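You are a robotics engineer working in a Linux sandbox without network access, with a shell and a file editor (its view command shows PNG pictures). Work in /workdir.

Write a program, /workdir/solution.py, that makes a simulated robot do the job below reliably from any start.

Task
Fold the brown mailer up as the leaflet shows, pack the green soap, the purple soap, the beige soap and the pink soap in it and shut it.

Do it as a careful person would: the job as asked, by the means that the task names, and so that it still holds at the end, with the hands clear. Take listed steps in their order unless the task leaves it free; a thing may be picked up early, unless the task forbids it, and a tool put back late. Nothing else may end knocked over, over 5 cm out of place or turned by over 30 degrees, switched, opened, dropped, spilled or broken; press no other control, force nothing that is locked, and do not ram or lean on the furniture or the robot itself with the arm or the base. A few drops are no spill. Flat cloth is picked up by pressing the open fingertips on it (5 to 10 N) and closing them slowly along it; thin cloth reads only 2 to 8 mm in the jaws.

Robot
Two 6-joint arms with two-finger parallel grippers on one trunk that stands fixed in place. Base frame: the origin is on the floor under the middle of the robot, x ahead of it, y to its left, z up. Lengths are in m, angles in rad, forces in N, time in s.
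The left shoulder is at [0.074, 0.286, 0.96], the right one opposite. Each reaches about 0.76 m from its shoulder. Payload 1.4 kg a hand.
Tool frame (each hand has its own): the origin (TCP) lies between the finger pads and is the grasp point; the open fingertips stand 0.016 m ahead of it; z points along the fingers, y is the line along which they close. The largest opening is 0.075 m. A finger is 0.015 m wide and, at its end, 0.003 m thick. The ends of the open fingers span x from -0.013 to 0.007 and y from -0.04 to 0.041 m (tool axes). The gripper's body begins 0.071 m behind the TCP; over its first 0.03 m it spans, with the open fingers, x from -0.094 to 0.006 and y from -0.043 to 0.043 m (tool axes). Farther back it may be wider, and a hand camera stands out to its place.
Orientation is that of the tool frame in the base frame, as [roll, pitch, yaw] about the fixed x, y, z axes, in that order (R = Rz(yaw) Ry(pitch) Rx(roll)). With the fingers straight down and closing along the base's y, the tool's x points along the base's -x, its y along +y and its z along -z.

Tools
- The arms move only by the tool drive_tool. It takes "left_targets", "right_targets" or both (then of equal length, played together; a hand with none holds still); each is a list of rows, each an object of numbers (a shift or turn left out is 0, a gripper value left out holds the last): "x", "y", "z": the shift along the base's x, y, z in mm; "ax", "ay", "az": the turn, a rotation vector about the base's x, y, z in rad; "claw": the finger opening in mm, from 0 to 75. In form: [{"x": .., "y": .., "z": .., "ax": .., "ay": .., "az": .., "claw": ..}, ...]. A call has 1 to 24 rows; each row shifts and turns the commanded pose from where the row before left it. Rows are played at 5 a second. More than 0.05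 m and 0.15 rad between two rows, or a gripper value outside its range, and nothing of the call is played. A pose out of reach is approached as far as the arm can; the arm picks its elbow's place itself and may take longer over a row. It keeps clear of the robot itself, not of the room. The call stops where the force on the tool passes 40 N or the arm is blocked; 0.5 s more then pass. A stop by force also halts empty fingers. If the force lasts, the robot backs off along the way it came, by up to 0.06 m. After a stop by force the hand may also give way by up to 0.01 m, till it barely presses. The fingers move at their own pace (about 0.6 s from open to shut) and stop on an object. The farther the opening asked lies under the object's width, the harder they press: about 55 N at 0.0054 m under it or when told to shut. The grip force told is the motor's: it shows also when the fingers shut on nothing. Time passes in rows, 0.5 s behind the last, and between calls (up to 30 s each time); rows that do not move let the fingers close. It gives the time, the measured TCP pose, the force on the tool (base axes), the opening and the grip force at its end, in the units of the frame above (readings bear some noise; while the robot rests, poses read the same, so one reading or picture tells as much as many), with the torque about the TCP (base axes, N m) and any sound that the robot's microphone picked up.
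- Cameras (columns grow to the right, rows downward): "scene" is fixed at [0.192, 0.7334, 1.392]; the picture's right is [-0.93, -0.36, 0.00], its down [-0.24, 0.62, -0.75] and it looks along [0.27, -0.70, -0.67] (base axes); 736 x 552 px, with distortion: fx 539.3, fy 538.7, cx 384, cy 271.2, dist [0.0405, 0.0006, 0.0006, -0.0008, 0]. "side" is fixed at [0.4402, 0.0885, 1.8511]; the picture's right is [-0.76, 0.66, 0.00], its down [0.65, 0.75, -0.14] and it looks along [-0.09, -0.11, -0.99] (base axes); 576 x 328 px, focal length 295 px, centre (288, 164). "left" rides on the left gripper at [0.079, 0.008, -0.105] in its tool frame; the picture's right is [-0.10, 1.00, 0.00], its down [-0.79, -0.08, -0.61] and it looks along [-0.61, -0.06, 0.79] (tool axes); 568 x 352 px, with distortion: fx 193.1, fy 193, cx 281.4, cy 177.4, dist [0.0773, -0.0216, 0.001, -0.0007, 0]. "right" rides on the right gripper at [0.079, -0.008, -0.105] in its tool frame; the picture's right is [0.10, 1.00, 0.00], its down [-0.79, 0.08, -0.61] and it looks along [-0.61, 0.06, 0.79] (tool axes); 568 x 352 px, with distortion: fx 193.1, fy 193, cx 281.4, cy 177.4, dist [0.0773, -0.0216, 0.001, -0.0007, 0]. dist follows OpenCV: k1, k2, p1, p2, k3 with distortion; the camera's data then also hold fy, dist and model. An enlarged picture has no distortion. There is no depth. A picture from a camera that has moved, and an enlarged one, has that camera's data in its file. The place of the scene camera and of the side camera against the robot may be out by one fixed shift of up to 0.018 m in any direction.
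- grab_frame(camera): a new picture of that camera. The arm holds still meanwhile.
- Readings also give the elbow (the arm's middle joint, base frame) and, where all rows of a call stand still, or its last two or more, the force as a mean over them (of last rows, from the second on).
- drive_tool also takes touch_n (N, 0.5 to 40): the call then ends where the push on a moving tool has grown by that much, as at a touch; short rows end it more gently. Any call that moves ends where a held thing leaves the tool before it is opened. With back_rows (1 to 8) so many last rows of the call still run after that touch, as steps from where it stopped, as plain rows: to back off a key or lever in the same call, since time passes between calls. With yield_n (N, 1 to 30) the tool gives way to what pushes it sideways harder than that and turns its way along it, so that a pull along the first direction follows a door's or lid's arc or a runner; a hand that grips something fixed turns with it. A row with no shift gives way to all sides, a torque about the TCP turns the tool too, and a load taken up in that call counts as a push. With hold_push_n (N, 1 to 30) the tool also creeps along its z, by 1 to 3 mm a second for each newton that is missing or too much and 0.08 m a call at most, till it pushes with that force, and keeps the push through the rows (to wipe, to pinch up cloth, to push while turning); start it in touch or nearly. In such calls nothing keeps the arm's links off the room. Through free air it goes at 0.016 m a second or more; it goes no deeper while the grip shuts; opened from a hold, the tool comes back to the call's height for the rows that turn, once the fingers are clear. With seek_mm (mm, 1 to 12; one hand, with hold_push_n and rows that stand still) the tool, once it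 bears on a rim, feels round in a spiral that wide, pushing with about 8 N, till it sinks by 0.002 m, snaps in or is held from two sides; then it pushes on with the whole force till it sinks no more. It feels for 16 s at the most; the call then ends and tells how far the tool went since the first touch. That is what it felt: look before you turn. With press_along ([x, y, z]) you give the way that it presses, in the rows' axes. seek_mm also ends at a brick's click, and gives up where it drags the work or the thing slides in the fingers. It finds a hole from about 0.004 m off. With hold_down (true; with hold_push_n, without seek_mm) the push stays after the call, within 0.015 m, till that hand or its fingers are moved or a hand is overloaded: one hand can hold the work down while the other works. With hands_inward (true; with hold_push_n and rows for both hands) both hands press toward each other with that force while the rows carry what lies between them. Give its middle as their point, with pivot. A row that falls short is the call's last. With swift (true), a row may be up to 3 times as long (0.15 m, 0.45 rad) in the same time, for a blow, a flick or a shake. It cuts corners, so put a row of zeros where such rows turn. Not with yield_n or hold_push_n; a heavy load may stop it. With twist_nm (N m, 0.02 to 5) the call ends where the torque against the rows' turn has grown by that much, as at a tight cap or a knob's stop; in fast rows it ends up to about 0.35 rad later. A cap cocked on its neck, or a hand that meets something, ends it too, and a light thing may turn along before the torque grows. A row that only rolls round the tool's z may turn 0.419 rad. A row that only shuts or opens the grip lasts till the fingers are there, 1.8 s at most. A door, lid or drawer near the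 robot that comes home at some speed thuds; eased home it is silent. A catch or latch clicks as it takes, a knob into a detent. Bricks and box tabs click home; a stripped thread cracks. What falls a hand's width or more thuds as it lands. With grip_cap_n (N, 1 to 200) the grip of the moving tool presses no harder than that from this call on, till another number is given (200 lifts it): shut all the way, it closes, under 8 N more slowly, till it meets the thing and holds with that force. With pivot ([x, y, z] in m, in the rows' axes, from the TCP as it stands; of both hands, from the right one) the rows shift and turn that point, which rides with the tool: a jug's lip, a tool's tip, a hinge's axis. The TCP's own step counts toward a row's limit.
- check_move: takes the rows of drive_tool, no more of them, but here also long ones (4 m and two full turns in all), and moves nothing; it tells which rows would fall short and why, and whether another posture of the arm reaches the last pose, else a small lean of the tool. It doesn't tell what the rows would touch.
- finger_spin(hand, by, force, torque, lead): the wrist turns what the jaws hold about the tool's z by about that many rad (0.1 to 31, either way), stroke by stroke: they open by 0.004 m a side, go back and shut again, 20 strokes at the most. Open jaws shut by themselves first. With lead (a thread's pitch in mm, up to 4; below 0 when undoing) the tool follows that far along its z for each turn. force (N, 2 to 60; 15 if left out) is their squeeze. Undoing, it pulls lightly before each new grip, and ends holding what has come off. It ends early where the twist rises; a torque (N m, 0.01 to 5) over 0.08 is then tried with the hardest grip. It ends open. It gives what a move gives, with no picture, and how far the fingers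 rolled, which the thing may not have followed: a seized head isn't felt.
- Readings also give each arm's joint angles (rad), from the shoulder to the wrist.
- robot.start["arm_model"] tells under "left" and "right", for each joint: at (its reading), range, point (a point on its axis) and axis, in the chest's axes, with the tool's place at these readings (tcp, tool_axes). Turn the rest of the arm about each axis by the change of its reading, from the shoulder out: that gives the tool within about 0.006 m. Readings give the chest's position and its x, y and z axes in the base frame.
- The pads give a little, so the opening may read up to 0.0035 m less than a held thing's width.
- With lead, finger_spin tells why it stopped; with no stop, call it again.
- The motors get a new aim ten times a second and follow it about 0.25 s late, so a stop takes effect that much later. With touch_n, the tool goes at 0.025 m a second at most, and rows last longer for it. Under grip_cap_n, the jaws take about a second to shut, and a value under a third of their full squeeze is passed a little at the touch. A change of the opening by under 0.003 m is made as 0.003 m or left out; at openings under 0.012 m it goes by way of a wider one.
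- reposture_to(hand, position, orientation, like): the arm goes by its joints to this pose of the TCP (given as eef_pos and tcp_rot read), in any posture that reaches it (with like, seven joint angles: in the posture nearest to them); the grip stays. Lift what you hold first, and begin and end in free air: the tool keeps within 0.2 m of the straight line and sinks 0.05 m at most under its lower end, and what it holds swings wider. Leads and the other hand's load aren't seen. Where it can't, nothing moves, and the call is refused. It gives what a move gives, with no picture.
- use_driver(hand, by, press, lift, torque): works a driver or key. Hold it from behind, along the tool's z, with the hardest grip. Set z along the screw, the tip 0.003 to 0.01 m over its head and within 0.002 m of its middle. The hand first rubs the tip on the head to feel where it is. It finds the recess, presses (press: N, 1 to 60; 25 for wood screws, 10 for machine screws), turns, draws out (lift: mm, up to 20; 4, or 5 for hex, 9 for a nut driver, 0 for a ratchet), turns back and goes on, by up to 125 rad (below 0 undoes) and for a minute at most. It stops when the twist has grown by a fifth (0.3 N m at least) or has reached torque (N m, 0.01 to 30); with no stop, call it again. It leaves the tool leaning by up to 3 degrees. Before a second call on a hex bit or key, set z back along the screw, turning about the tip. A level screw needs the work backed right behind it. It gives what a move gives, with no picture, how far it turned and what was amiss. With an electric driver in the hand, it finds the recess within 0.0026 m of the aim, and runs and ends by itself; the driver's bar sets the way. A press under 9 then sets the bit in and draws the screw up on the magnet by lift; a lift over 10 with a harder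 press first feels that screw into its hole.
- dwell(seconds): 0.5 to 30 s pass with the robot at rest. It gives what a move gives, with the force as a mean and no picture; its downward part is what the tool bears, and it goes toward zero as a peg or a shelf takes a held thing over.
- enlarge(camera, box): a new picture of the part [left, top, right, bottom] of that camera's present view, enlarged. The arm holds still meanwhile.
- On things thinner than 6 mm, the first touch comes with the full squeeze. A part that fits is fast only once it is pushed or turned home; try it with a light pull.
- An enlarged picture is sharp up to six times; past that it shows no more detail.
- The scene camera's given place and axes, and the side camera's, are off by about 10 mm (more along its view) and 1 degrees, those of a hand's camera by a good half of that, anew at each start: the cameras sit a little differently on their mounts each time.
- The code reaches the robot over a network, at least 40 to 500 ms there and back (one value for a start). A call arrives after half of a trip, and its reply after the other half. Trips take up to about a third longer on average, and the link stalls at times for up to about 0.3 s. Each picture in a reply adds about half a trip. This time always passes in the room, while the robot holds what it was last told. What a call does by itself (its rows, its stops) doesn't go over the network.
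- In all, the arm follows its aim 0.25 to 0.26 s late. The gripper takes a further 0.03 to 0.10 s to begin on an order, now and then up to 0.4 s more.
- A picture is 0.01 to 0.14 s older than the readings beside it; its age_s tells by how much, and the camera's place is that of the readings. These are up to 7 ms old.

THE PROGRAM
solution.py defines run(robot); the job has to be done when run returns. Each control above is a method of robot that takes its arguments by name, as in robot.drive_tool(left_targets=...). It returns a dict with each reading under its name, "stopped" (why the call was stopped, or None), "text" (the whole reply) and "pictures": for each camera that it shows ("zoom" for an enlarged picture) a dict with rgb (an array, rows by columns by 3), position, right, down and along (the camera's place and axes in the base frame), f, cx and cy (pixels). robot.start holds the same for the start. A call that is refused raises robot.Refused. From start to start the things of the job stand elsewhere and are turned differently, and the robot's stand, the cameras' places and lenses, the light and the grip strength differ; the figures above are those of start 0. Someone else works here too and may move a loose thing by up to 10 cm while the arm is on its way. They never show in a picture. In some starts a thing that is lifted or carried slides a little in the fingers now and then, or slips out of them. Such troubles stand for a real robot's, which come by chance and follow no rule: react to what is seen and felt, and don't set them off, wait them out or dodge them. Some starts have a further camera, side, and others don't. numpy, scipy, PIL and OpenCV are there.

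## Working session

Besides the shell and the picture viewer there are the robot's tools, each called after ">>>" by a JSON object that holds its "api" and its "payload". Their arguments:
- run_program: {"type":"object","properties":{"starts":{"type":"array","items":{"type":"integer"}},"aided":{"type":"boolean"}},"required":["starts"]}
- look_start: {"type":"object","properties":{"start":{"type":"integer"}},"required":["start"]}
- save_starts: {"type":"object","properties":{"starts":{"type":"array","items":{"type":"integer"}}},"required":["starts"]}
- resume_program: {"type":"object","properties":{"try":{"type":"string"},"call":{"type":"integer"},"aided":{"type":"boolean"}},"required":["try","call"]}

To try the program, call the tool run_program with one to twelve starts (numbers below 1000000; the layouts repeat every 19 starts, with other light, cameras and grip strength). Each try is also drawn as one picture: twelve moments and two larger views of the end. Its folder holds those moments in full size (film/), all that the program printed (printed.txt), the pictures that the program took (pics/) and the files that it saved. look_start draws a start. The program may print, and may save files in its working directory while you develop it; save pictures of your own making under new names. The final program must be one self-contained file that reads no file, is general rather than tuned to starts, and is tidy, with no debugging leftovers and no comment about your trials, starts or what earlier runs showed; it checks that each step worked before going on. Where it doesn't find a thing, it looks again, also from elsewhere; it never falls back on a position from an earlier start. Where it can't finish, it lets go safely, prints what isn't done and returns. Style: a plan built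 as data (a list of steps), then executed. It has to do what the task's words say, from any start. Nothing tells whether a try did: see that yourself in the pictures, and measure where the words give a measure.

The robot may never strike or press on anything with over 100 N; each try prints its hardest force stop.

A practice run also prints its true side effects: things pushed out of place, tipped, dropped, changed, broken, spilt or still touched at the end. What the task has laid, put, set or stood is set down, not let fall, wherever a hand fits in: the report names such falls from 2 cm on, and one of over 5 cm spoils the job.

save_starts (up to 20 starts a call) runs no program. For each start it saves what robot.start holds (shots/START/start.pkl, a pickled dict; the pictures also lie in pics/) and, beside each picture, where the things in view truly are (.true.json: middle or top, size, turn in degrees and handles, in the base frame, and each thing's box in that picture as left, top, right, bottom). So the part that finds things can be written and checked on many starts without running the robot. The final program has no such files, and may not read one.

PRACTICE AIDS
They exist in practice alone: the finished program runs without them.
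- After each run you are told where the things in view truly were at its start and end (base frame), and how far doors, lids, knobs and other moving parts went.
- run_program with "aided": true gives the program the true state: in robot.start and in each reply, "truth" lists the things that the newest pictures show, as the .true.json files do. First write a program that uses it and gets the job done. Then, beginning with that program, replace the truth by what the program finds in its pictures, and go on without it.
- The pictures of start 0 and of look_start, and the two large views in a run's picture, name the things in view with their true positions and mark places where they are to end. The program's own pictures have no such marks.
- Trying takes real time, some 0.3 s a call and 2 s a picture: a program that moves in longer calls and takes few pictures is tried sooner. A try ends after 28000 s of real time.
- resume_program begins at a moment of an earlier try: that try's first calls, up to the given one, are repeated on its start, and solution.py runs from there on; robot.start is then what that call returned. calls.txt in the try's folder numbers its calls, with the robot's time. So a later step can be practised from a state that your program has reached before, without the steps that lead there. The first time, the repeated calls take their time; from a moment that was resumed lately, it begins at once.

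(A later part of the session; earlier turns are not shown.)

View /tmp/m.png

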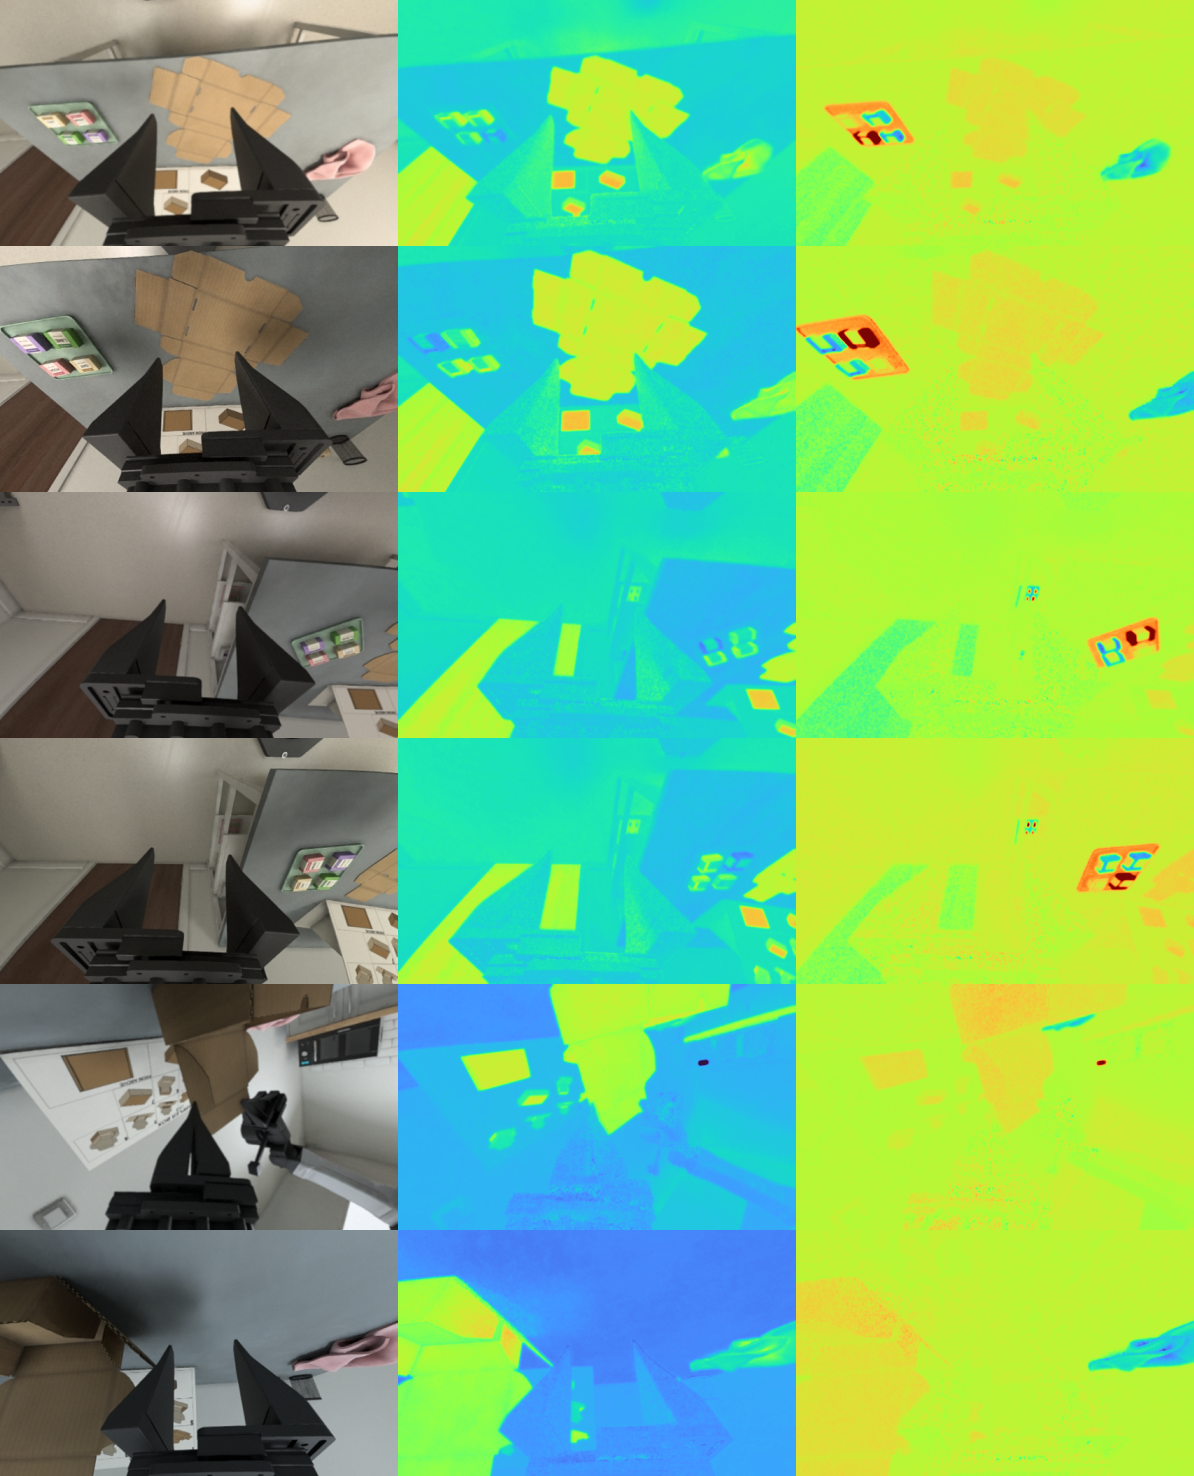

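```bash
cd /workdir && wc -l dev/*.py && cat dev/build.py && cat dev/kin.py dev/cam.py dev/blank.py
```

```text
  174 dev/arm.py
  197 dev/bench.py
  106 dev/blank.py
  134 dev/body.py
   13 dev/build.py
   63 dev/cam.py
   94 dev/debug.py
   28 dev/e0.py
   46 dev/e1.py
   39 dev/e2.py
   32 dev/e3.py
   41 dev/fake.py
  159 dev/kin.py
   14 dev/lib.py
   11 dev/mont.py
   10 dev/plot.py
   40 dev/show.py
  381 dev/skills.py
  246 dev/track.py
 1828 total
import sys,glob,pickle,base64,zlib,ast,os
# build.py exp.py [run step|cNNN]
mods=os.environ.get('MODS','kin cam blank body arm track bench skills').split()
src=''.join(open(f'/workdir/dev/{m}.py').read() for m in mods)+open('/workdir/dev/debug.py').read()+'\n'+open(sys.argv[1]).read()
st=''
if len(sys.argv)>2:
    d=sorted(glob.glob(f'/workdir/runs/{sys.argv[2]}*'))[0]
    if sys.argv[3][0]=='c':
        n=int(sys.argv[3][1:]); s=pickle.load(open(glob.glob(f'{d}/c{n:04d}_*.pkl')[0],'rb'))['state']; s.update(calls=n,step=0); s.setdefault('bench',pickle.load(open(sorted(glob.glob(d+'/state*.pkl'))[-1],'rb'))['bench']); raw=pickle.dumps(s)
    else: raw=open(f'{d}/state{int(sys.argv[3]):02d}.pkl','rb').read()
    st=base64.b64encode(zlib.compress(raw)).decode()
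    print('resume',os.path.basename(d),'call',pickle.loads(raw)['calls'])
src+=f'\nSTATE={st!r}\n'; ast.parse(src); open('/workdir/solution.py','w').write(src)
import functools
from typing import Callable, NamedTuple

import cv2
import numpy as np
from scipy import ndimage
from scipy.optimize import least_squares
from scipy.sparse.csgraph import dijkstra
from scipy.spatial import ConvexHull, cKDTree
from scipy.spatial.transform import Rotation as Rot

MM, DEG = 0.001, np.pi / 180
TABLE = 0.74
HANDS = ("left", "right")
OTHER = {"left": "right", "right": "left"}
EX, EY, EZ = np.eye(3)


class Trouble(Exception):
    """A step can't be done as things stand."""


# ---------------------------------------------------------------- geometry

def rot(vector):
    return Rot.from_rotvec(vector).as_matrix()


def rotvec(matrix):
    return Rot.from_matrix(matrix).as_rotvec()


def norm(v):
    return np.linalg.norm(v, axis=-1)


def unit(v):
    v = np.asarray(v, float)
    return v / np.maximum(norm(v), 1e-12)[..., None]


def wrapped(angle, period=2 * np.pi):
    return (angle + period / 2) % period - period / 2


def frame(R=np.eye(3), p=(0, 0, 0)):
    R, p = np.asarray(R), np.asarray(p)
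    T = np.zeros(np.broadcast_shapes(R.shape[:-2], p.shape[:-1]) + (4, 4))
    T[..., :3, :3], T[..., :3, 3], T[..., 3, 3] = R, p, 1
    return T


def turned(R, v):
    return (R @ np.asarray(v, float)[..., None])[..., 0]


def inv(T):
    back = np.swapaxes(T[..., :3, :3], -1, -2)
    return frame(back, -turned(back, T[..., :3, 3]))


def apply(T, points):
    """The points (one, or rows of them) moved by each of the motions T."""
    points = np.asarray(points, T.dtype)
    shift = T[..., :3, 3] if points.ndim == 1 else T[..., None, :3, 3]
    return points @ np.swapaxes(T[..., :3, :3], -1, -2) + shift


def about(point, axis, angle):
    """The motion that turns by angle about the line through point along axis."""
    R = rot(np.asarray(axis, float) * angle)
    return frame(R, point - R @ point)


def shifted(T, d):
    return frame(T[..., :3, :3], T[..., :3, 3] + d)


def blend(A, B, t):
    return frame(rot(t * rotvec(B[:3, :3] @ A[:3, :3].T)) @ A[:3, :3], A[:3, 3] + t * (B[:3, 3] - A[:3, 3]))


def axes(z, x):
    """Tool axes with the fingers along z and the camera side as near to x as can be."""
    z = unit(z)
    x = unit(np.asarray(x, float) - np.dot(x, z) * z)
    return np.column_stack([x, np.cross(z, x), z])


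def on_table(x, y, yaw, z=TABLE + MM):
    return frame(rot(EZ * yaw), (x, y, z))


def yaw_of(T):
    return np.arctan2(T[1, 0], T[0, 0])


# ---------------------------------------------------------------- the arms

SHOULDER = {"left": np.array([0.06, 0.3, 0.96]), "right": np.array([0.06, -0.3, 0.96])}
UPPER, FORE, FORE_BEND = 0.264, np.hypot(0.245, 0.06), np.arctan2(0.06, 0.245)
LIMITS = np.array([[-2.58, 2.58], [-1.536, 2.059], [0.035, 3.054], [-1.536, 1.536], [-1.536, 1.536], [-2.059, 2.059]])
TIP = np.array([0, 0, 0.016])


def joints(hand, T):
    """Joint angles (elbow up) for tool poses T; out of reach, the elbow is straight."""
    x, z = T[..., :3, 0], T[..., :3, 2]
    w = T[..., :3, 3] - 0.044 * x - 0.1663 * z - SHOULDER[hand]
    q1 = np.arctan2(w[..., 1], w[..., 0])
    c, s = np.cos(q1), np.sin(q1)
    zr, zt = z[..., 0] * c + z[..., 1] * s, z[..., 1] * c - z[..., 0] * s
    xr, xt = x[..., 0] * c + x[..., 1] * s, x[..., 1] * c - x[..., 0] * s
    pitch, q5 = np.arctan2(-zr, -z[..., 2]), np.arcsin(np.clip(zt, -1, 1))
    r = np.hypot(w[..., 0], w[..., 1]) + 0.074 * np.sin(pitch) - 0.02
    h = w[..., 2] + 0.074 * np.cos(pitch)
    bend = np.arccos(np.clip((r * r + h * h - UPPER ** 2 - FORE ** 2) / (2 * UPPER * FORE), -1, 1))
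    q2 = np.arctan2(r, h) - np.arctan2(FORE * np.sin(bend), UPPER + FORE * np.cos(bend))
    q3 = bend + FORE_BEND
    q6 = np.arctan2(xt / np.maximum(np.cos(q5), 1e-9), x[..., 2] * np.sin(pitch) - xr * np.cos(pitch))
    return np.stack([q1, q2, q3, pitch + np.pi - q2 - q3, q5, q6], -1)


def leeway(q):
    """The least angle by which a joint stays off its stop, or the elbow off being stretched."""
    return np.minimum(np.minimum(q - LIMITS[:, 0], LIMITS[:, 1] - q).min(-1), 0.5 * (q[..., 2] - FORE_BEND - 0.25))


def chain(hand, q):
    """Tool poses for joint angles q, with a point on each joint's axis and those axes."""
    a1, a2, a3, a4, a5, a6 = np.moveaxis(np.asarray(q)[..., None], -2, 0)
    out, side = np.cos(a1) * EX + np.sin(a1) * EY, np.cos(a1) * EY - np.sin(a1) * EX

    def way(angle):
        return np.sin(angle) * out + np.cos(angle) * EZ
    p1 = SHOULDER[hand] + 0 * out
    p2 = p1 + 0.02 * out
    p3 = p2 + UPPER * way(a2)
    p4 = p3 + FORE * way(a2 + a3 - FORE_BEND)
    down, ahead = way(a2 + a3 + a4), way(a2 + a3 + a4 - np.pi / 2)
    p5 = p4 + 0.074 * down
    z, y = np.cos(a5) * down + np.sin(a5) * side, np.cos(a5) * side - np.sin(a5) * down
    x, y = np.sin(a6) * y - np.cos(a6) * ahead, np.cos(a6) * y + np.sin(a6) * ahead
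    T = frame(np.stack([x, y, z], -1), p5 + 0.044 * x + 0.1663 * z)
    return T, np.stack([p1, p2, p3, p4, p5, p5], -2), np.stack([EZ + 0 * out, side, side, side, ahead, z], -2)


def torques(hand, q, force):
    """The joint torques with which the fingertips push with this force."""
    T, points, ways = chain(hand, q)
    return turned(np.cross(ways, apply(T, TIP)[..., None, :] - points), force)


def weight(hand, q):
    """The torques that the arm's own weight puts on its joints."""
    T, p, ways = chain(hand, q)
    parts = [((p[1] + p[2]) / 2, 1.4, 2), ((p[2] + p[3]) / 2, 1.0, 3), (p[3], 0.4, 3), (p[4], 0.35, 4),
             (apply(T, [-0.035, 0, -0.1]), 0.8, 6)]
    return sum((np.cross(at - p, -9.81 * mass * EZ) * ways).sum(1) * (np.arange(6) < borne_by) for at, mass, borne_by in parts)


# ---------------------------------------------------------------- pictures

class View:
    """A picture with its lens and the pose (camera to base) that came with it."""

    def __init__(self, picture):
        self.rgb = np.asarray(picture["rgb"])[..., :3].astype(np.float32)
        self.size = np.array(self.rgb.shape[1::-1])
        self.focal = np.array([picture["f"], picture.get("fy", picture["f"])])
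        self.centre = np.array([picture["cx"], picture["cy"]])
        self.dist = np.asarray(picture.get("dist", np.zeros(5)), float)
        turn = Rot.from_matrix(np.column_stack([picture[k] for k in ("right", "down", "along")])).as_matrix()
        self.pose = frame(turn, picture["position"])

    def pixels(self, p):
        """Pixels of points given in the camera's axes; those that it can't see land far outside."""
        k1, k2, p1, p2, k3 = self.dist
        depth = np.maximum(p[..., 2], 1e-4)
        x, y = p[..., 0] / depth, p[..., 1] / depth
        r2 = np.minimum(x * x + y * y, 3.2)
        gain = 1 + r2 * (k1 + r2 * (k2 + r2 * k3))
        u = x * gain + 2 * p1 * x * y + p2 * (r2 + 2 * x * x)
        v = y * gain + 2 * p2 * x * y + p1 * (r2 + 2 * y * y)
        return np.clip(np.stack([u, v], -1), -20, 20) * self.focal + self.centre

    def project(self, points, pose=None):
        return self.pixels(apply(inv(self.pose if pose is None else pose), points))

    def rays(self, uv):
        """Directions in the camera's axes through these pixels."""
        K = np.array([[self.focal[0], 0, self.centre[0]], [0, self.focal[1], self.centre[1]], [0, 0, 1]])
        xy = cv2.undistortPoints(np.asarray(uv, float).reshape(-1, 1, 2), K, self.dist)[:, 0]
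        return np.column_stack([xy, np.ones(len(xy))])

    def on_level(self, uv, z):
        """Where the rays through these pixels meet the level plane at height z."""
        ways = self.rays(uv) @ self.pose[:3, :3].T
        return self.pose[:3, 3] + ways * ((z - self.pose[2, 3]) / np.minimum(ways[:, 2:], -1e-6))

    def holds(self, uv, border=2):
        return np.all((uv >= border) & (uv <= self.size - 1 - border), -1)


def sample(image, uv):
    uv = np.atleast_2d(uv).astype(np.float32)
    grid = uv if uv.ndim == 3 else uv[None]
    out = cv2.remap(image, grid[..., 0], grid[..., 1], cv2.INTER_LINEAR, borderMode=cv2.BORDER_REPLICATE)
    return out if uv.ndim == 3 else out[0]


def nudge(T, d):
    """T shifted by d[:3] and turned by d[3:] in its own axes."""
    return T @ frame(rot(d[3:6]), d[:3])


def peak(score, steps):
    """For each row of score, the place of its highest value between the steps, and that value."""
    i = np.clip(score.argmax(1), 1, score.shape[1] - 2)
    a, b, c = (np.take_along_axis(score, (i + k)[:, None], 1)[:, 0] for k in (-1, 0, 1))
    part = np.clip(0.5 * (a - c) / np.minimum(a - 2 * b + c, -1e-9), -1, 1)
    return steps[i] + part * (steps[1] - steps[0]), b



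# ---------------------------------------------------------------- the mailer

HALF_CARD = 1 * MM
SIDES = {"right": 1, "left": -1}
ENDS = {"back": 1, "front": -1}
SLOT = [(79.1, 17.8), (83.3, 17.8), (83.3, 41.5), (79.1, 41.5)]


def mirrored(half):
    """A panel's outline from its half at x > 0."""
    return half + [(-x, y) for x, y in half[::-1]]


def cut_panels():
    """The flat blank in mm, x to its right, y to its lid: name -> (parent, crease point, outward way, outline)."""
    arc = np.linspace(0, np.pi / 2, 6)
    notch = [(11 * np.cos(a), -108.3 + 11 * np.sin(a)) for a in arc[:-1]]
    corner = [(49.8 + 23 * np.cos(a), 241.6 + 23 * np.sin(a)) for a in arc]
    panels = {
        "base": (None, None, None, mirrored([(87.1, -56.2), (87.1, 56.2)])),
        "front wall": ("base", (0, -56.2), (0, -1), mirrored([(84, -56.2), (84, -108.3)] + notch)),
        "back wall": ("base", (0, 56.2), (0, 1), mirrored([(84, 56.2), (84, 108.3)])),
        "lid": ("back wall", (0, 108.3), (0, 1), mirrored([(76.8, 108.3), (76.8, 217.6)])),
        "tuck flap": ("lid", (0, 217.6), (0, 1), mirrored([(72.8, 217.6)] + corner)),
    }
    ear = [(84, 58.8), (132, 58.8), (136, 62.8), (136, 90.8), (112, 104.8), (84, 106.3)]
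    wing = [(76.8, 110.8), (84, 112.3), (91, 115.7), (98, 122.1), (105.8, 131.5), (113.7, 144.4), (120.7, 157.3),
            (120.7, 196.8), (76.8, 212.1)]
    inner = [(145.5, 53.6), (195.3, 50.5), (195.3, 40.5), (197.7, 38.5), (197.7, 21), (195.3, 19)]
    for side, s in SIDES.items():
        def add(name, parent, half, both=False, end=1):
            points = half + [(x, -y) for x, y in half[::-1]] if both else half
            panels[f"{side} {name}"] = (parent, (s * half[0][0], 0), (s, 0), [(s * x, end * y) for x, y in points])
        for end, e in ENDS.items():
            add(f"{end} ear", f"{end} wall", ear, end=e)
        add("outer wall", "base", [(87.1, 57), (139.5, 57)], True)
        add("wall top", f"{side} outer wall", [(139.5, 54), (145.5, 53.6)], True)
        add("inner wall", f"{side} wall top", inner, True)
        add("wing", "lid", wing)
    return panels


class Blank:
    """The blank's shape: its panels and creases, with points on the panels' rims and faces."""

    def __init__(self):
        panels = cut_panels()
        self.names = list(panels)
        self.index = {name: i for i, name in enumerate(self.names)}
        self.parent = [self.index.get(p[0], -2) for p in panels.values()]
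        self.crease = np.array([[*(p[1] or (0, 0)), 0] for p in panels.values()]) * MM
        self.outward = np.array([[*(p[2] or (1, 0)), 0] for p in panels.values()], float)
        self.axis = np.cross(self.outward, EZ)
        self.carries = np.eye(len(panels), dtype=bool)
        for i, parent in list(enumerate(self.parent))[1:]:
            self.carries[:, i] |= self.carries[:, parent]
        self.outline = [np.array([[x, y, 0] for x, y in p[3]]) * MM for p in panels.values()]
        slots = [np.array([[s * x, e * y, 0] for x, y in SLOT]) * MM for s in (1, -1) for e in (1, -1)]
        self.map = np.full((1200, 1200), -1, np.int16)
        rim = []
        for i, outline in list(enumerate(self.outline)) + [(-1, slot) for slot in slots]:
            cv2.fillPoly(self.map, [np.round((outline[:, :2] * 2000 + 600) * 16).astype(np.int32)], i, shift=4)
            after = np.roll(outline, -1, 0)
            turn = np.sign(np.cross(outline, after)[:, 2].sum() * (i + 0.5))
            for a, b in zip(outline, after):
                count = int(norm(b - a) / (4 * MM) + 0.3)
                rim += [(a + (k + 0.5) / count * (b - a), np.cross(unit(b - a), EZ) * turn, max(i, 0)) for k in range(count)]
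        self.points, self.normals, self.owner = map(np.array, zip(*rim))
        self.beyond = self.panel_at(self.points + self.normals * 0.9 * MM)
        self.at_root = self.beyond == np.take(self.parent, self.owner)
        self.hinged = np.bincount(self.owner, self.at_root) * 4 * MM
        rims = [np.vstack([np.linspace(a, b, 1 + int(norm(b - a) / 0.02), endpoint=False) for a, b in zip(outline, np.roll(outline, -1, 0))])
                for outline in self.outline]
        self.rim, self.rim_ends = np.vstack(rims), np.cumsum([len(rim) for rim in rims])[:-1]
        self.rim_owner = np.repeat(np.arange(len(rims)), [len(rim) for rim in rims])
        grid = np.stack(np.meshgrid(np.arange(-200, 201, 8), np.arange(-108, 270, 8), [0]), -1).reshape(-1, 3) * MM
        self.face = grid[self.panel_at(grid) >= 0]
        self.skin = np.vstack([self.points, self.face])
        self.skin_owner = np.r_[self.owner, self.panel_at(self.face)]

    def panel_at(self, flat):
        cell = np.clip(np.round(flat[..., :2] * 2000 + 600), 0, 1199).astype(int)
        return self.map[cell[..., 1], cell[..., 0]]

    def frames(self, pose, angles):
        """For each panel, the motion from the flat drawing to its place."""
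        R = rot(self.axis * angles[:, None])
        out = frame(R, self.crease - turned(R, self.crease))
        out[0] = pose
        for i in range(1, len(out)):
            out[i] = out[self.parent[i]] @ out[i]
        return out

    def hinges(self, frames):
        """A point on each crease, and each crease's direction."""
        return turned(frames[:, :3, :3], self.crease) + frames[:, :3, 3], turned(frames[:, :3, :3], self.axis)

    def cloud(self, frames):
        T = frames[self.skin_owner]
        return turned(T[:, :3, :3], self.skin) + T[:, :3, 3]


BLANK = Blank()
```

```bash
cd /workdir && cat dev/body.py dev/arm.py
```

```text
# ---------------------------------------------------------------- the room that an arm takes up

GRID_START, GRID_END, CELL = np.array([-140, 0, -250]), np.array([160, 120, 62]), 2
PAD_Z, PAD_THICKNESS = np.array([-48, -12, 19]), np.array([22.5, 7.45, 1.97])
BALL = np.array([[x, y, z] for x in (-1, 0, 1) for y in (-1, 0, 1) for z in (-1, 0, 1) if x or y or z], float)
LINK_RADIUS = 0.048


class Shape:
    """The hand at one opening (mm), as a grid of distances and as points on its skin."""

    def __init__(self, opening):
        x, y, z = np.ogrid[tuple(slice(a, b, CELL) for a, b in zip(GRID_START, GRID_END))]
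        half, deep = opening / 2, (x >= -94) & (x <= 6)
        solid = ((x <= 6) & (x >= -5 - 0.92 * (16 - z)) & (z <= 16) & (z >= -56) & (y >= half - 1)
                 & (y <= half + np.interp(z, PAD_Z, PAD_THICKNESS)))
        solid |= deep & (z >= -80) & (z <= -48) & (y <= half + 33)
        solid |= deep & (z >= -94) & (z <= -70) & (y <= 44)
        solid |= (np.hypot(x + 44, y) <= 30) & (z <= -90) & (z >= -200)
        solid |= (x >= -94) & (x <= 80) & (np.hypot(y, z + 116) <= 18)
        solid |= np.hypot(np.hypot(x - 87, y - 6), z + 120) <= 26
        gap = np.minimum(ndimage.distance_transform_edt(~solid) * CELL, 40) * MM
        wanted = np.clip(np.hypot(np.hypot(x, y - half), z - 16), 20, 80) * 0.1 * MM
        self.gap, self.share = gap.astype(np.float16), (gap / wanted).astype(np.float16)
        self.share[gap >= 40 * MM] = 5
        cells = np.argwhere(solid & ~ndimage.binary_erosion(solid))
        skin = (cells * CELL + GRID_START) * MM
        skin = np.vstack([skin, skin * [1, -1, 1]])
        self.skin = thinned(skin, 10 * MM)
        self.hull = thinned(skin[ConvexHull(skin).vertices], 4 * MM)
        self.hull_wanted = wanted[tuple(self.cells(self.hull).T)]
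        self.behind_tips = self.hull[:, 2] < 0

    @staticmethod
    def cells(points):
        p = points * np.float32(1 / MM / CELL)
        p[..., 1] = np.abs(p[..., 1])
        return np.clip(p + np.float32(0.5 - GRID_START / CELL), 0, (GRID_END - GRID_START) // CELL - 1).astype(np.int16)


@functools.cache
def shape_at(opening):
    return Shape(opening)


def shape(opening):
    return shape_at(4 * round(opening / MM / 4))


def thinned(points, cell):
    return points[np.unique(np.round(points / cell), axis=0, return_index=True)[1]]


def link_balls(hand, q):
    """The middles of balls that cover the arm from its elbow to its wrist."""
    _, p, ways = chain(hand, q)
    elbow, wrist, last = p[..., 2, :], p[..., 3, :], p[..., 4, :]
    along = [elbow + t * (wrist - elbow) for t in np.linspace(0, 1, 6)]
    motor = [wrist + t * (last - wrist) + ahead * ways[..., 4, :] for t, ahead in ((0.3, 0.04), (0.8, 0.06), (1, 0))]
    return np.stack(along + motor, -2)


def trunk_gap(p):
    bar = np.hypot(np.maximum(p[..., 0] - 0.15, 0), np.maximum(p[..., 2] - 0.855, 0))
    column = np.hypot(p[..., 0] - 0.06, np.abs(p[..., 1]) - 0.3) - 0.065
    return np.minimum(np.minimum(bar, column), p[..., 0] - 0.06)


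def clearance(arm, poses, opening, cloud, working=True, floor=TABLE):
    """How clear the arm is of the cloud, the table and the trunk at each pose: in m or, for a working hand,
    as a multiple of a margin that dwindles toward the fingertips."""
    hand = shape(opening)
    grid, wanted, margin = (hand.share, hand.hull_wanted, 8 * MM) if working else (hand.gap, 1, 1)
    hull = apply(poses, hand.hull)
    height = np.where(hand.behind_tips | (not working), hull[..., 2] - floor, 1)
    least = (np.minimum(height, trunk_gap(hull)) / wanted).min(1)
    balls = link_balls(arm.hand, arm.solve(poses))
    links = np.hstack([cKDTree(cloud).query(balls, distance_upper_bound=0.1)[0], trunk_gap(balls[:, -3:]) + 0.01])
    least = np.minimum(least, (links.min(1) - LINK_RADIUS) / margin)
    for i in range(0, len(poses), 64):
        some = poses[i:i + 64]
        middle = some[:, :3, 3].mean(0)
        near = cloud[norm(cloud - middle) < 0.27 + norm(some[:, :3, 3] - middle).max()]
        cells = hand.cells(apply(inv(some).astype(np.float32), near))
        least[i:i + 64] = np.minimum(least[i:i + 64], grid[cells[..., 0], cells[..., 1], cells[..., 2]].min(1, initial=5))
    return least


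def arm_cloud(arm, poses, openings):
    """Points on the arm's skin at these poses."""
    balls = link_balls(arm.hand, arm.solve(poses))[..., None, :] + LINK_RADIUS * unit(BALL)
    hands = [apply(pose, shape(opening).skin) for pose, opening in zip(poses, np.broadcast_to(openings, len(poses)))]
    return thinned(np.vstack([*hands, balls.reshape(-1, 3)]), 10 * MM)


def route(arm, goal, opening, things, other):
    """Poses that take the hand to the goal through free air, found on a lazily checked road map."""
    def between(a, b):
        return np.linspace(a, b, 2 + int(norm((a - b) * reach) / 0.012))

    def gaps(qs):
        at = arm.placed(qs)
        return np.minimum(clearance(arm, at, opening, things, False), 0.7 * clearance(arm, at, opening, other, False, 0))

    reach = np.array([0.45, 0.45, 0.4, 0.26, 0.19, 0.11])
    ends = np.array([arm.solve(arm.aim), arm.solve(goal)])
    at_ends = gaps(ends)
    random = np.random.default_rng(0)
    mixed = np.clip(random.uniform(-0.5, 1.5, (400, 1)) + random.normal(0, 0.15, (400, 6)), 0, 1)
    poses = arm.placed(ends[0] + mixed * (ends[1] - ends[0]))
    nodes = arm.solve(shifted(poses, (random.normal(0, 0.06, (400, 3)) + 0.1 * EZ) * random.uniform(0.2, 1.4, (400, 1))))
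    nodes = nodes[leeway(nodes) > 0.05]
    nodes = np.vstack([ends, nodes[gaps(nodes) > 0.022][:120]])
    cost = norm((nodes[:, None] - nodes) * reach) + 0.03
    checked = set()
    for _ in range(400):
        far, came = dijkstra(cost, indices=1, return_predecessors=True)
        if far[0] > 50:
            break
        way = [0]
        while way[-1] != 1:
            way.append(came[way[-1]])
        for a, b in (leg for leg in zip(way, way[1:]) if leg not in checked):
            qs = between(nodes[a], nodes[b])
            allowed = (0.8 * at_ends - MM + 0.08 * norm((qs[:, None] - ends) * reach)).min(1)
            if np.any(gaps(qs) < np.minimum(allowed, 0.022)):
                cost[a, b] = cost[b, a] = 100
                break
            checked.add((a, b))
        else:
            return list(arm.placed(np.vstack([between(nodes[a], nodes[b])[1:] for a, b in zip(way, way[1:])])))
    raise Trouble(f"no free way for the {arm.hand} hand")


# ---------------------------------------------------------------- soft joints

STIFFNESS = np.array([80, 80, 80, 10, 10, 10.0])
FRICTION_LAG = np.array([7, 19, 18, 21, 15, 14]) * 1e-3
FLEX = np.array([0.2, 0.6, 0.6, 4.6, 2.7, 0.8]) * 1e-3
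PLAY = np.array([3.1, 1.6, 1.1, 0.8, 1.5, 0.7]) * 1e-3
STAND, ZEROS, LEFTOVER, ERRORS = slice(0, 5), slice(5, 11), slice(11, 17), 17
ERROR_MEAN = np.r_[0, 0, 0, 0, -20, 0, 3, 5, -5, -4, -4, np.zeros(6)] * 1e-3
ERROR_SPREAD = np.r_[8, 4, 4, 5, 8, 8, 12, 10, 50, 20, 40, 0.8, 0.8, 0.8, 5, 5, 5] * 1e-3
TOOL_SHIFT = frame(p=(-0.5 * MM, 0, -1.4 * MM))
ROW = ("x", "y", "z", "ax", "ay", "az", "claw")
MOUNTS = {"left": frame(rot([-0.495, -0.548, 1.601]), (0.079, 0.008, -0.1045)),
          "right": frame(rot([-0.533, -0.485, 1.415]), (0.079, -0.008, -0.1045))}


class Arm:
    """One arm: what it reads, what it was told, and where its hand truly is by the errors found so far."""

    def __init__(self, hand, reply):
        self.hand, self.errors, self.mount, self.card_tint = hand, ERROR_MEAN.copy(), MOUNTS[hand], None
        self.read(reply)
        self.told_mount = inv(self.reading) @ View(reply["pictures"][hand]).pose
        self.order, self.way, self.force = self.q, np.zeros(6), np.zeros(3)
        self.lag = {1: FRICTION_LAG.copy(), -1: FRICTION_LAG.copy()}
        self.claw, self.aim, self.holds, self.anchor = self.opening, self.pose(), None, None

    def read(self, reply):
        self.opening = reply[self.hand + "_gripper_width"]
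        self.reads(frame(Rot.from_euler("xyz", reply[self.hand + "_tcp_rot"]).as_matrix(), reply[self.hand + "_eef_pos"]))

    def reads(self, pose):
        self.reading, self.q = pose, joints(self.hand, pose)

    def stand(self, errors):
        return shifted(about(SHOULDER[self.hand], [*errors[3:5], 0], 1), errors[:3])

    def placed(self, q, errors=None):
        """True hand poses for joint readings, without the give under load."""
        errors = self.errors if errors is None else errors
        return self.stand(errors) @ chain(self.hand, q + errors[ZEROS])[0] @ nudge(TOOL_SHIFT, errors[LEFTOVER])

    def solve(self, poses):
        nominal = inv(self.stand(self.errors)) @ poses @ inv(nudge(TOOL_SHIFT, self.errors[LEFTOVER]))
        return joints(self.hand, nominal) - self.errors[ZEROS]

    def give(self, q, order):
        load = weight(self.hand, q) - (order - q) * STIFFNESS
        return FLEX * load + PLAY * np.tanh(load / (STIFFNESS * 0.003))

    def pose(self, errors=None):
        return self.placed(self.q + self.give(self.q, self.order), errors)

    def lags(self, way):
        return np.where(way > 0, self.lag[1], self.lag[-1]) * way

    def spring(self, q, force):
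        return torques(self.hand, q, force) / STIFFNESS

    def strained(self, poses, forces):
        """Where the hand is told to go, for it to push with these forces at these poses."""
        q = self.solve(poses)
        return self.placed(q + self.spring(q, forces))

    def orders(self, poses, forces):
        """Joint orders that lead through the poses with these pushes, ahead of the joints' friction."""
        held, out = self.q, []
        for goal, force in zip(self.solve(np.array(poses)), forces):
            spring = self.spring(goal, force)
            goal = goal - self.give(goal, goal + spring + self.lags(self.way))
            self.way = np.where(np.abs(goal - held) > 0.002, np.sign(goal - held), self.way)
            held = np.where((goal - held) * self.way > 0, goal, held)
            out.append(goal + spring + self.lags(self.way))
        self.aim, self.force = poses[-1], forces[-1]
        return out

    def correction(self):
        """An order that takes the hand the rest of the way to its aim."""
        goal = self.solve(self.aim) - self.give(self.q, self.order)
        short, spring = goal - self.q, self.spring(self.q, self.force)
        spent = self.order - self.q - spring
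        moving = np.abs(short) > 0.0012 * np.array([1, 1, 1, 1.5, 2, 4])
        self.way = np.where(moving, np.sign(short), self.way)
        lag = np.where(spent * self.way > 0.7 * FRICTION_LAG, spent, self.lags(self.way))
        return np.where(moving, goal + lag, self.q + 0.7 * spent) + spring

    def learn_lags(self, before):
        """Take the friction of the joints that have just moved through free air from how far they trail."""
        trail = np.clip((self.order - self.q) * self.way, 0.3 * FRICTION_LAG, 2.5 * FRICTION_LAG)
        for way, lag in self.lag.items():
            lag += np.where((self.way == way) & ((self.q - before) * way > 0.03), 0.5 * (trail - lag), 0)

    def miss(self):
        return apply(self.pose(), TIP) - apply(self.aim, TIP)

    def gave(self):
        """How far a holding hand has been pushed aside."""
        return (apply(self.reading, TIP) - self.anchor) * [1, 1, 0] if self.holds else np.zeros(3)

    def effort(self):
        """The push at the fingertips that the motors' effort stands for, friction included."""
        lever = self.spring(self.q, np.eye(3)).T
        return np.linalg.lstsq(lever / FRICTION_LAG[:, None], (self.order - self.q) / FRICTION_LAG, rcond=None)[0]


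class Driver:
    """Moves the arms through the robot's tools."""

    def __init__(self, robot):
        self.robot, self.heard = robot, []
        self.arms = {hand: Arm(hand, robot.start) for hand in HANDS}

    def other(self, arm):
        return self.arms[OTHER[arm.hand]]

    def shoot(self, arm):
        view = View(self.call("grab_frame", camera=arm.hand)["pictures"][arm.hand])
        arm.reads(view.pose @ inv(arm.told_mount))
        return view

    def call(self, tool, **arguments):
        reply = getattr(self.robot, tool)(**arguments)
        self.heard += str(reply.get("heard", "")).replace(",", " ").split()
        for arm in self.arms.values():
            if arm.hand + "_eef_pos" in reply:
                arm.read(reply)
        return reply

    def restart(self, arm):
        """Make the arm's order known again, where it stands."""
        here = arm.reading
        self.call("reposture_to", hand=arm.hand, position=here[:3, 3].tolist(),
                  orientation=Rot.from_matrix(here[:3, :3]).as_euler("xyz").tolist())
        arm.order, arm.force, arm.holds = joints(arm.hand, here), np.zeros(3), None
        arm.aim = arm.pose()

    def play(self, arm, orders, claws, **options):
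        """Play a list of joint orders, each with its opening."""
        poses = chain(arm.hand, np.array([arm.order, *orders]))[0]
        steps = np.hstack([np.diff(poses[:, :3, 3], axis=0) / MM, rotvec(poses[1:, :3, :3] @ inv(poses[:-1])[:, :3, :3])])
        parts = 1 + np.maximum(norm(steps[:, :3]) / 49, norm(steps[:, 3:]) / 0.148).astype(int)
        table = np.column_stack([steps / parts[:, None], np.clip(np.broadcast_to(claws, len(orders)) / MM, 0, 75)])
        rows = [dict(zip(ROW, row)) for row in np.repeat(table, parts, 0).tolist()]
        arm.order, arm.claw = orders[-1], table[-1, -1] * MM
        for i in range(0, len(rows), 24):
            reply = self.call("drive_tool", **{arm.hand + "_targets": rows[i:i + 24]}, **options)
            if reply["stopped"] or "out of reach" in reply["text"]:
                for each in self.arms.values():
                    self.restart(each)
                raise Trouble(reply["stopped"] or "the arm fell short")

    def move(self, arm, poses, force=(0, 0, 0), pace=0.012, settle=0, within=MM, claws=None, **options):
        """Lead the hand through the poses, pace m a row, with its push and opening at the end or at each pose."""
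        poses = [arm.aim] + list(np.reshape(poses, (-1, 4, 4)))
        forces = np.vstack([arm.force, np.broadcast_to(force, (len(poses) - 1, 3))])
        claws = np.r_[arm.claw, np.broadcast_to(arm.claw if claws is None else claws, len(poses) - 1)]
        rows = [max(norm(b[:3, 3] - a[:3, 3]) / pace, norm(rotvec(b[:3, :3] @ a[:3, :3].T)) / min(8 * pace, 0.13), 1e-3)
                for a, b in zip(poses, poses[1:])]
        clock = np.r_[0, np.cumsum(np.max([rows, norm(np.diff(forces, axis=0)) / 8, np.abs(np.diff(claws)) / pace], 0))]
        at = np.interp(np.r_[np.linspace(0, clock[-1], int(clock[-1]) + 2)[1:], clock[-1]], clock, np.arange(len(poses)))
        legs = np.minimum(at.astype(int), len(poses) - 2)
        forces = forces[legs] + (at - legs)[:, None] * (forces[legs + 1] - forces[legs])
        orders = arm.orders([blend(poses[i], poses[i + 1], t - i) for i, t in zip(legs, at)], forces)
        self.play(arm, orders, np.interp(at, np.arange(len(poses)), claws), **options)
        self.settle(arm, settle, within)

    def settle(self, arm, times, within=MM):
        for _ in range(times):
            if norm(arm.miss()) > within:
                self.play(arm, [arm.correction()] * 2, arm.claw)

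    def set_claw(self, arm, opening, **options):
        self.play(arm, [arm.order] * 3, opening, **options)
```

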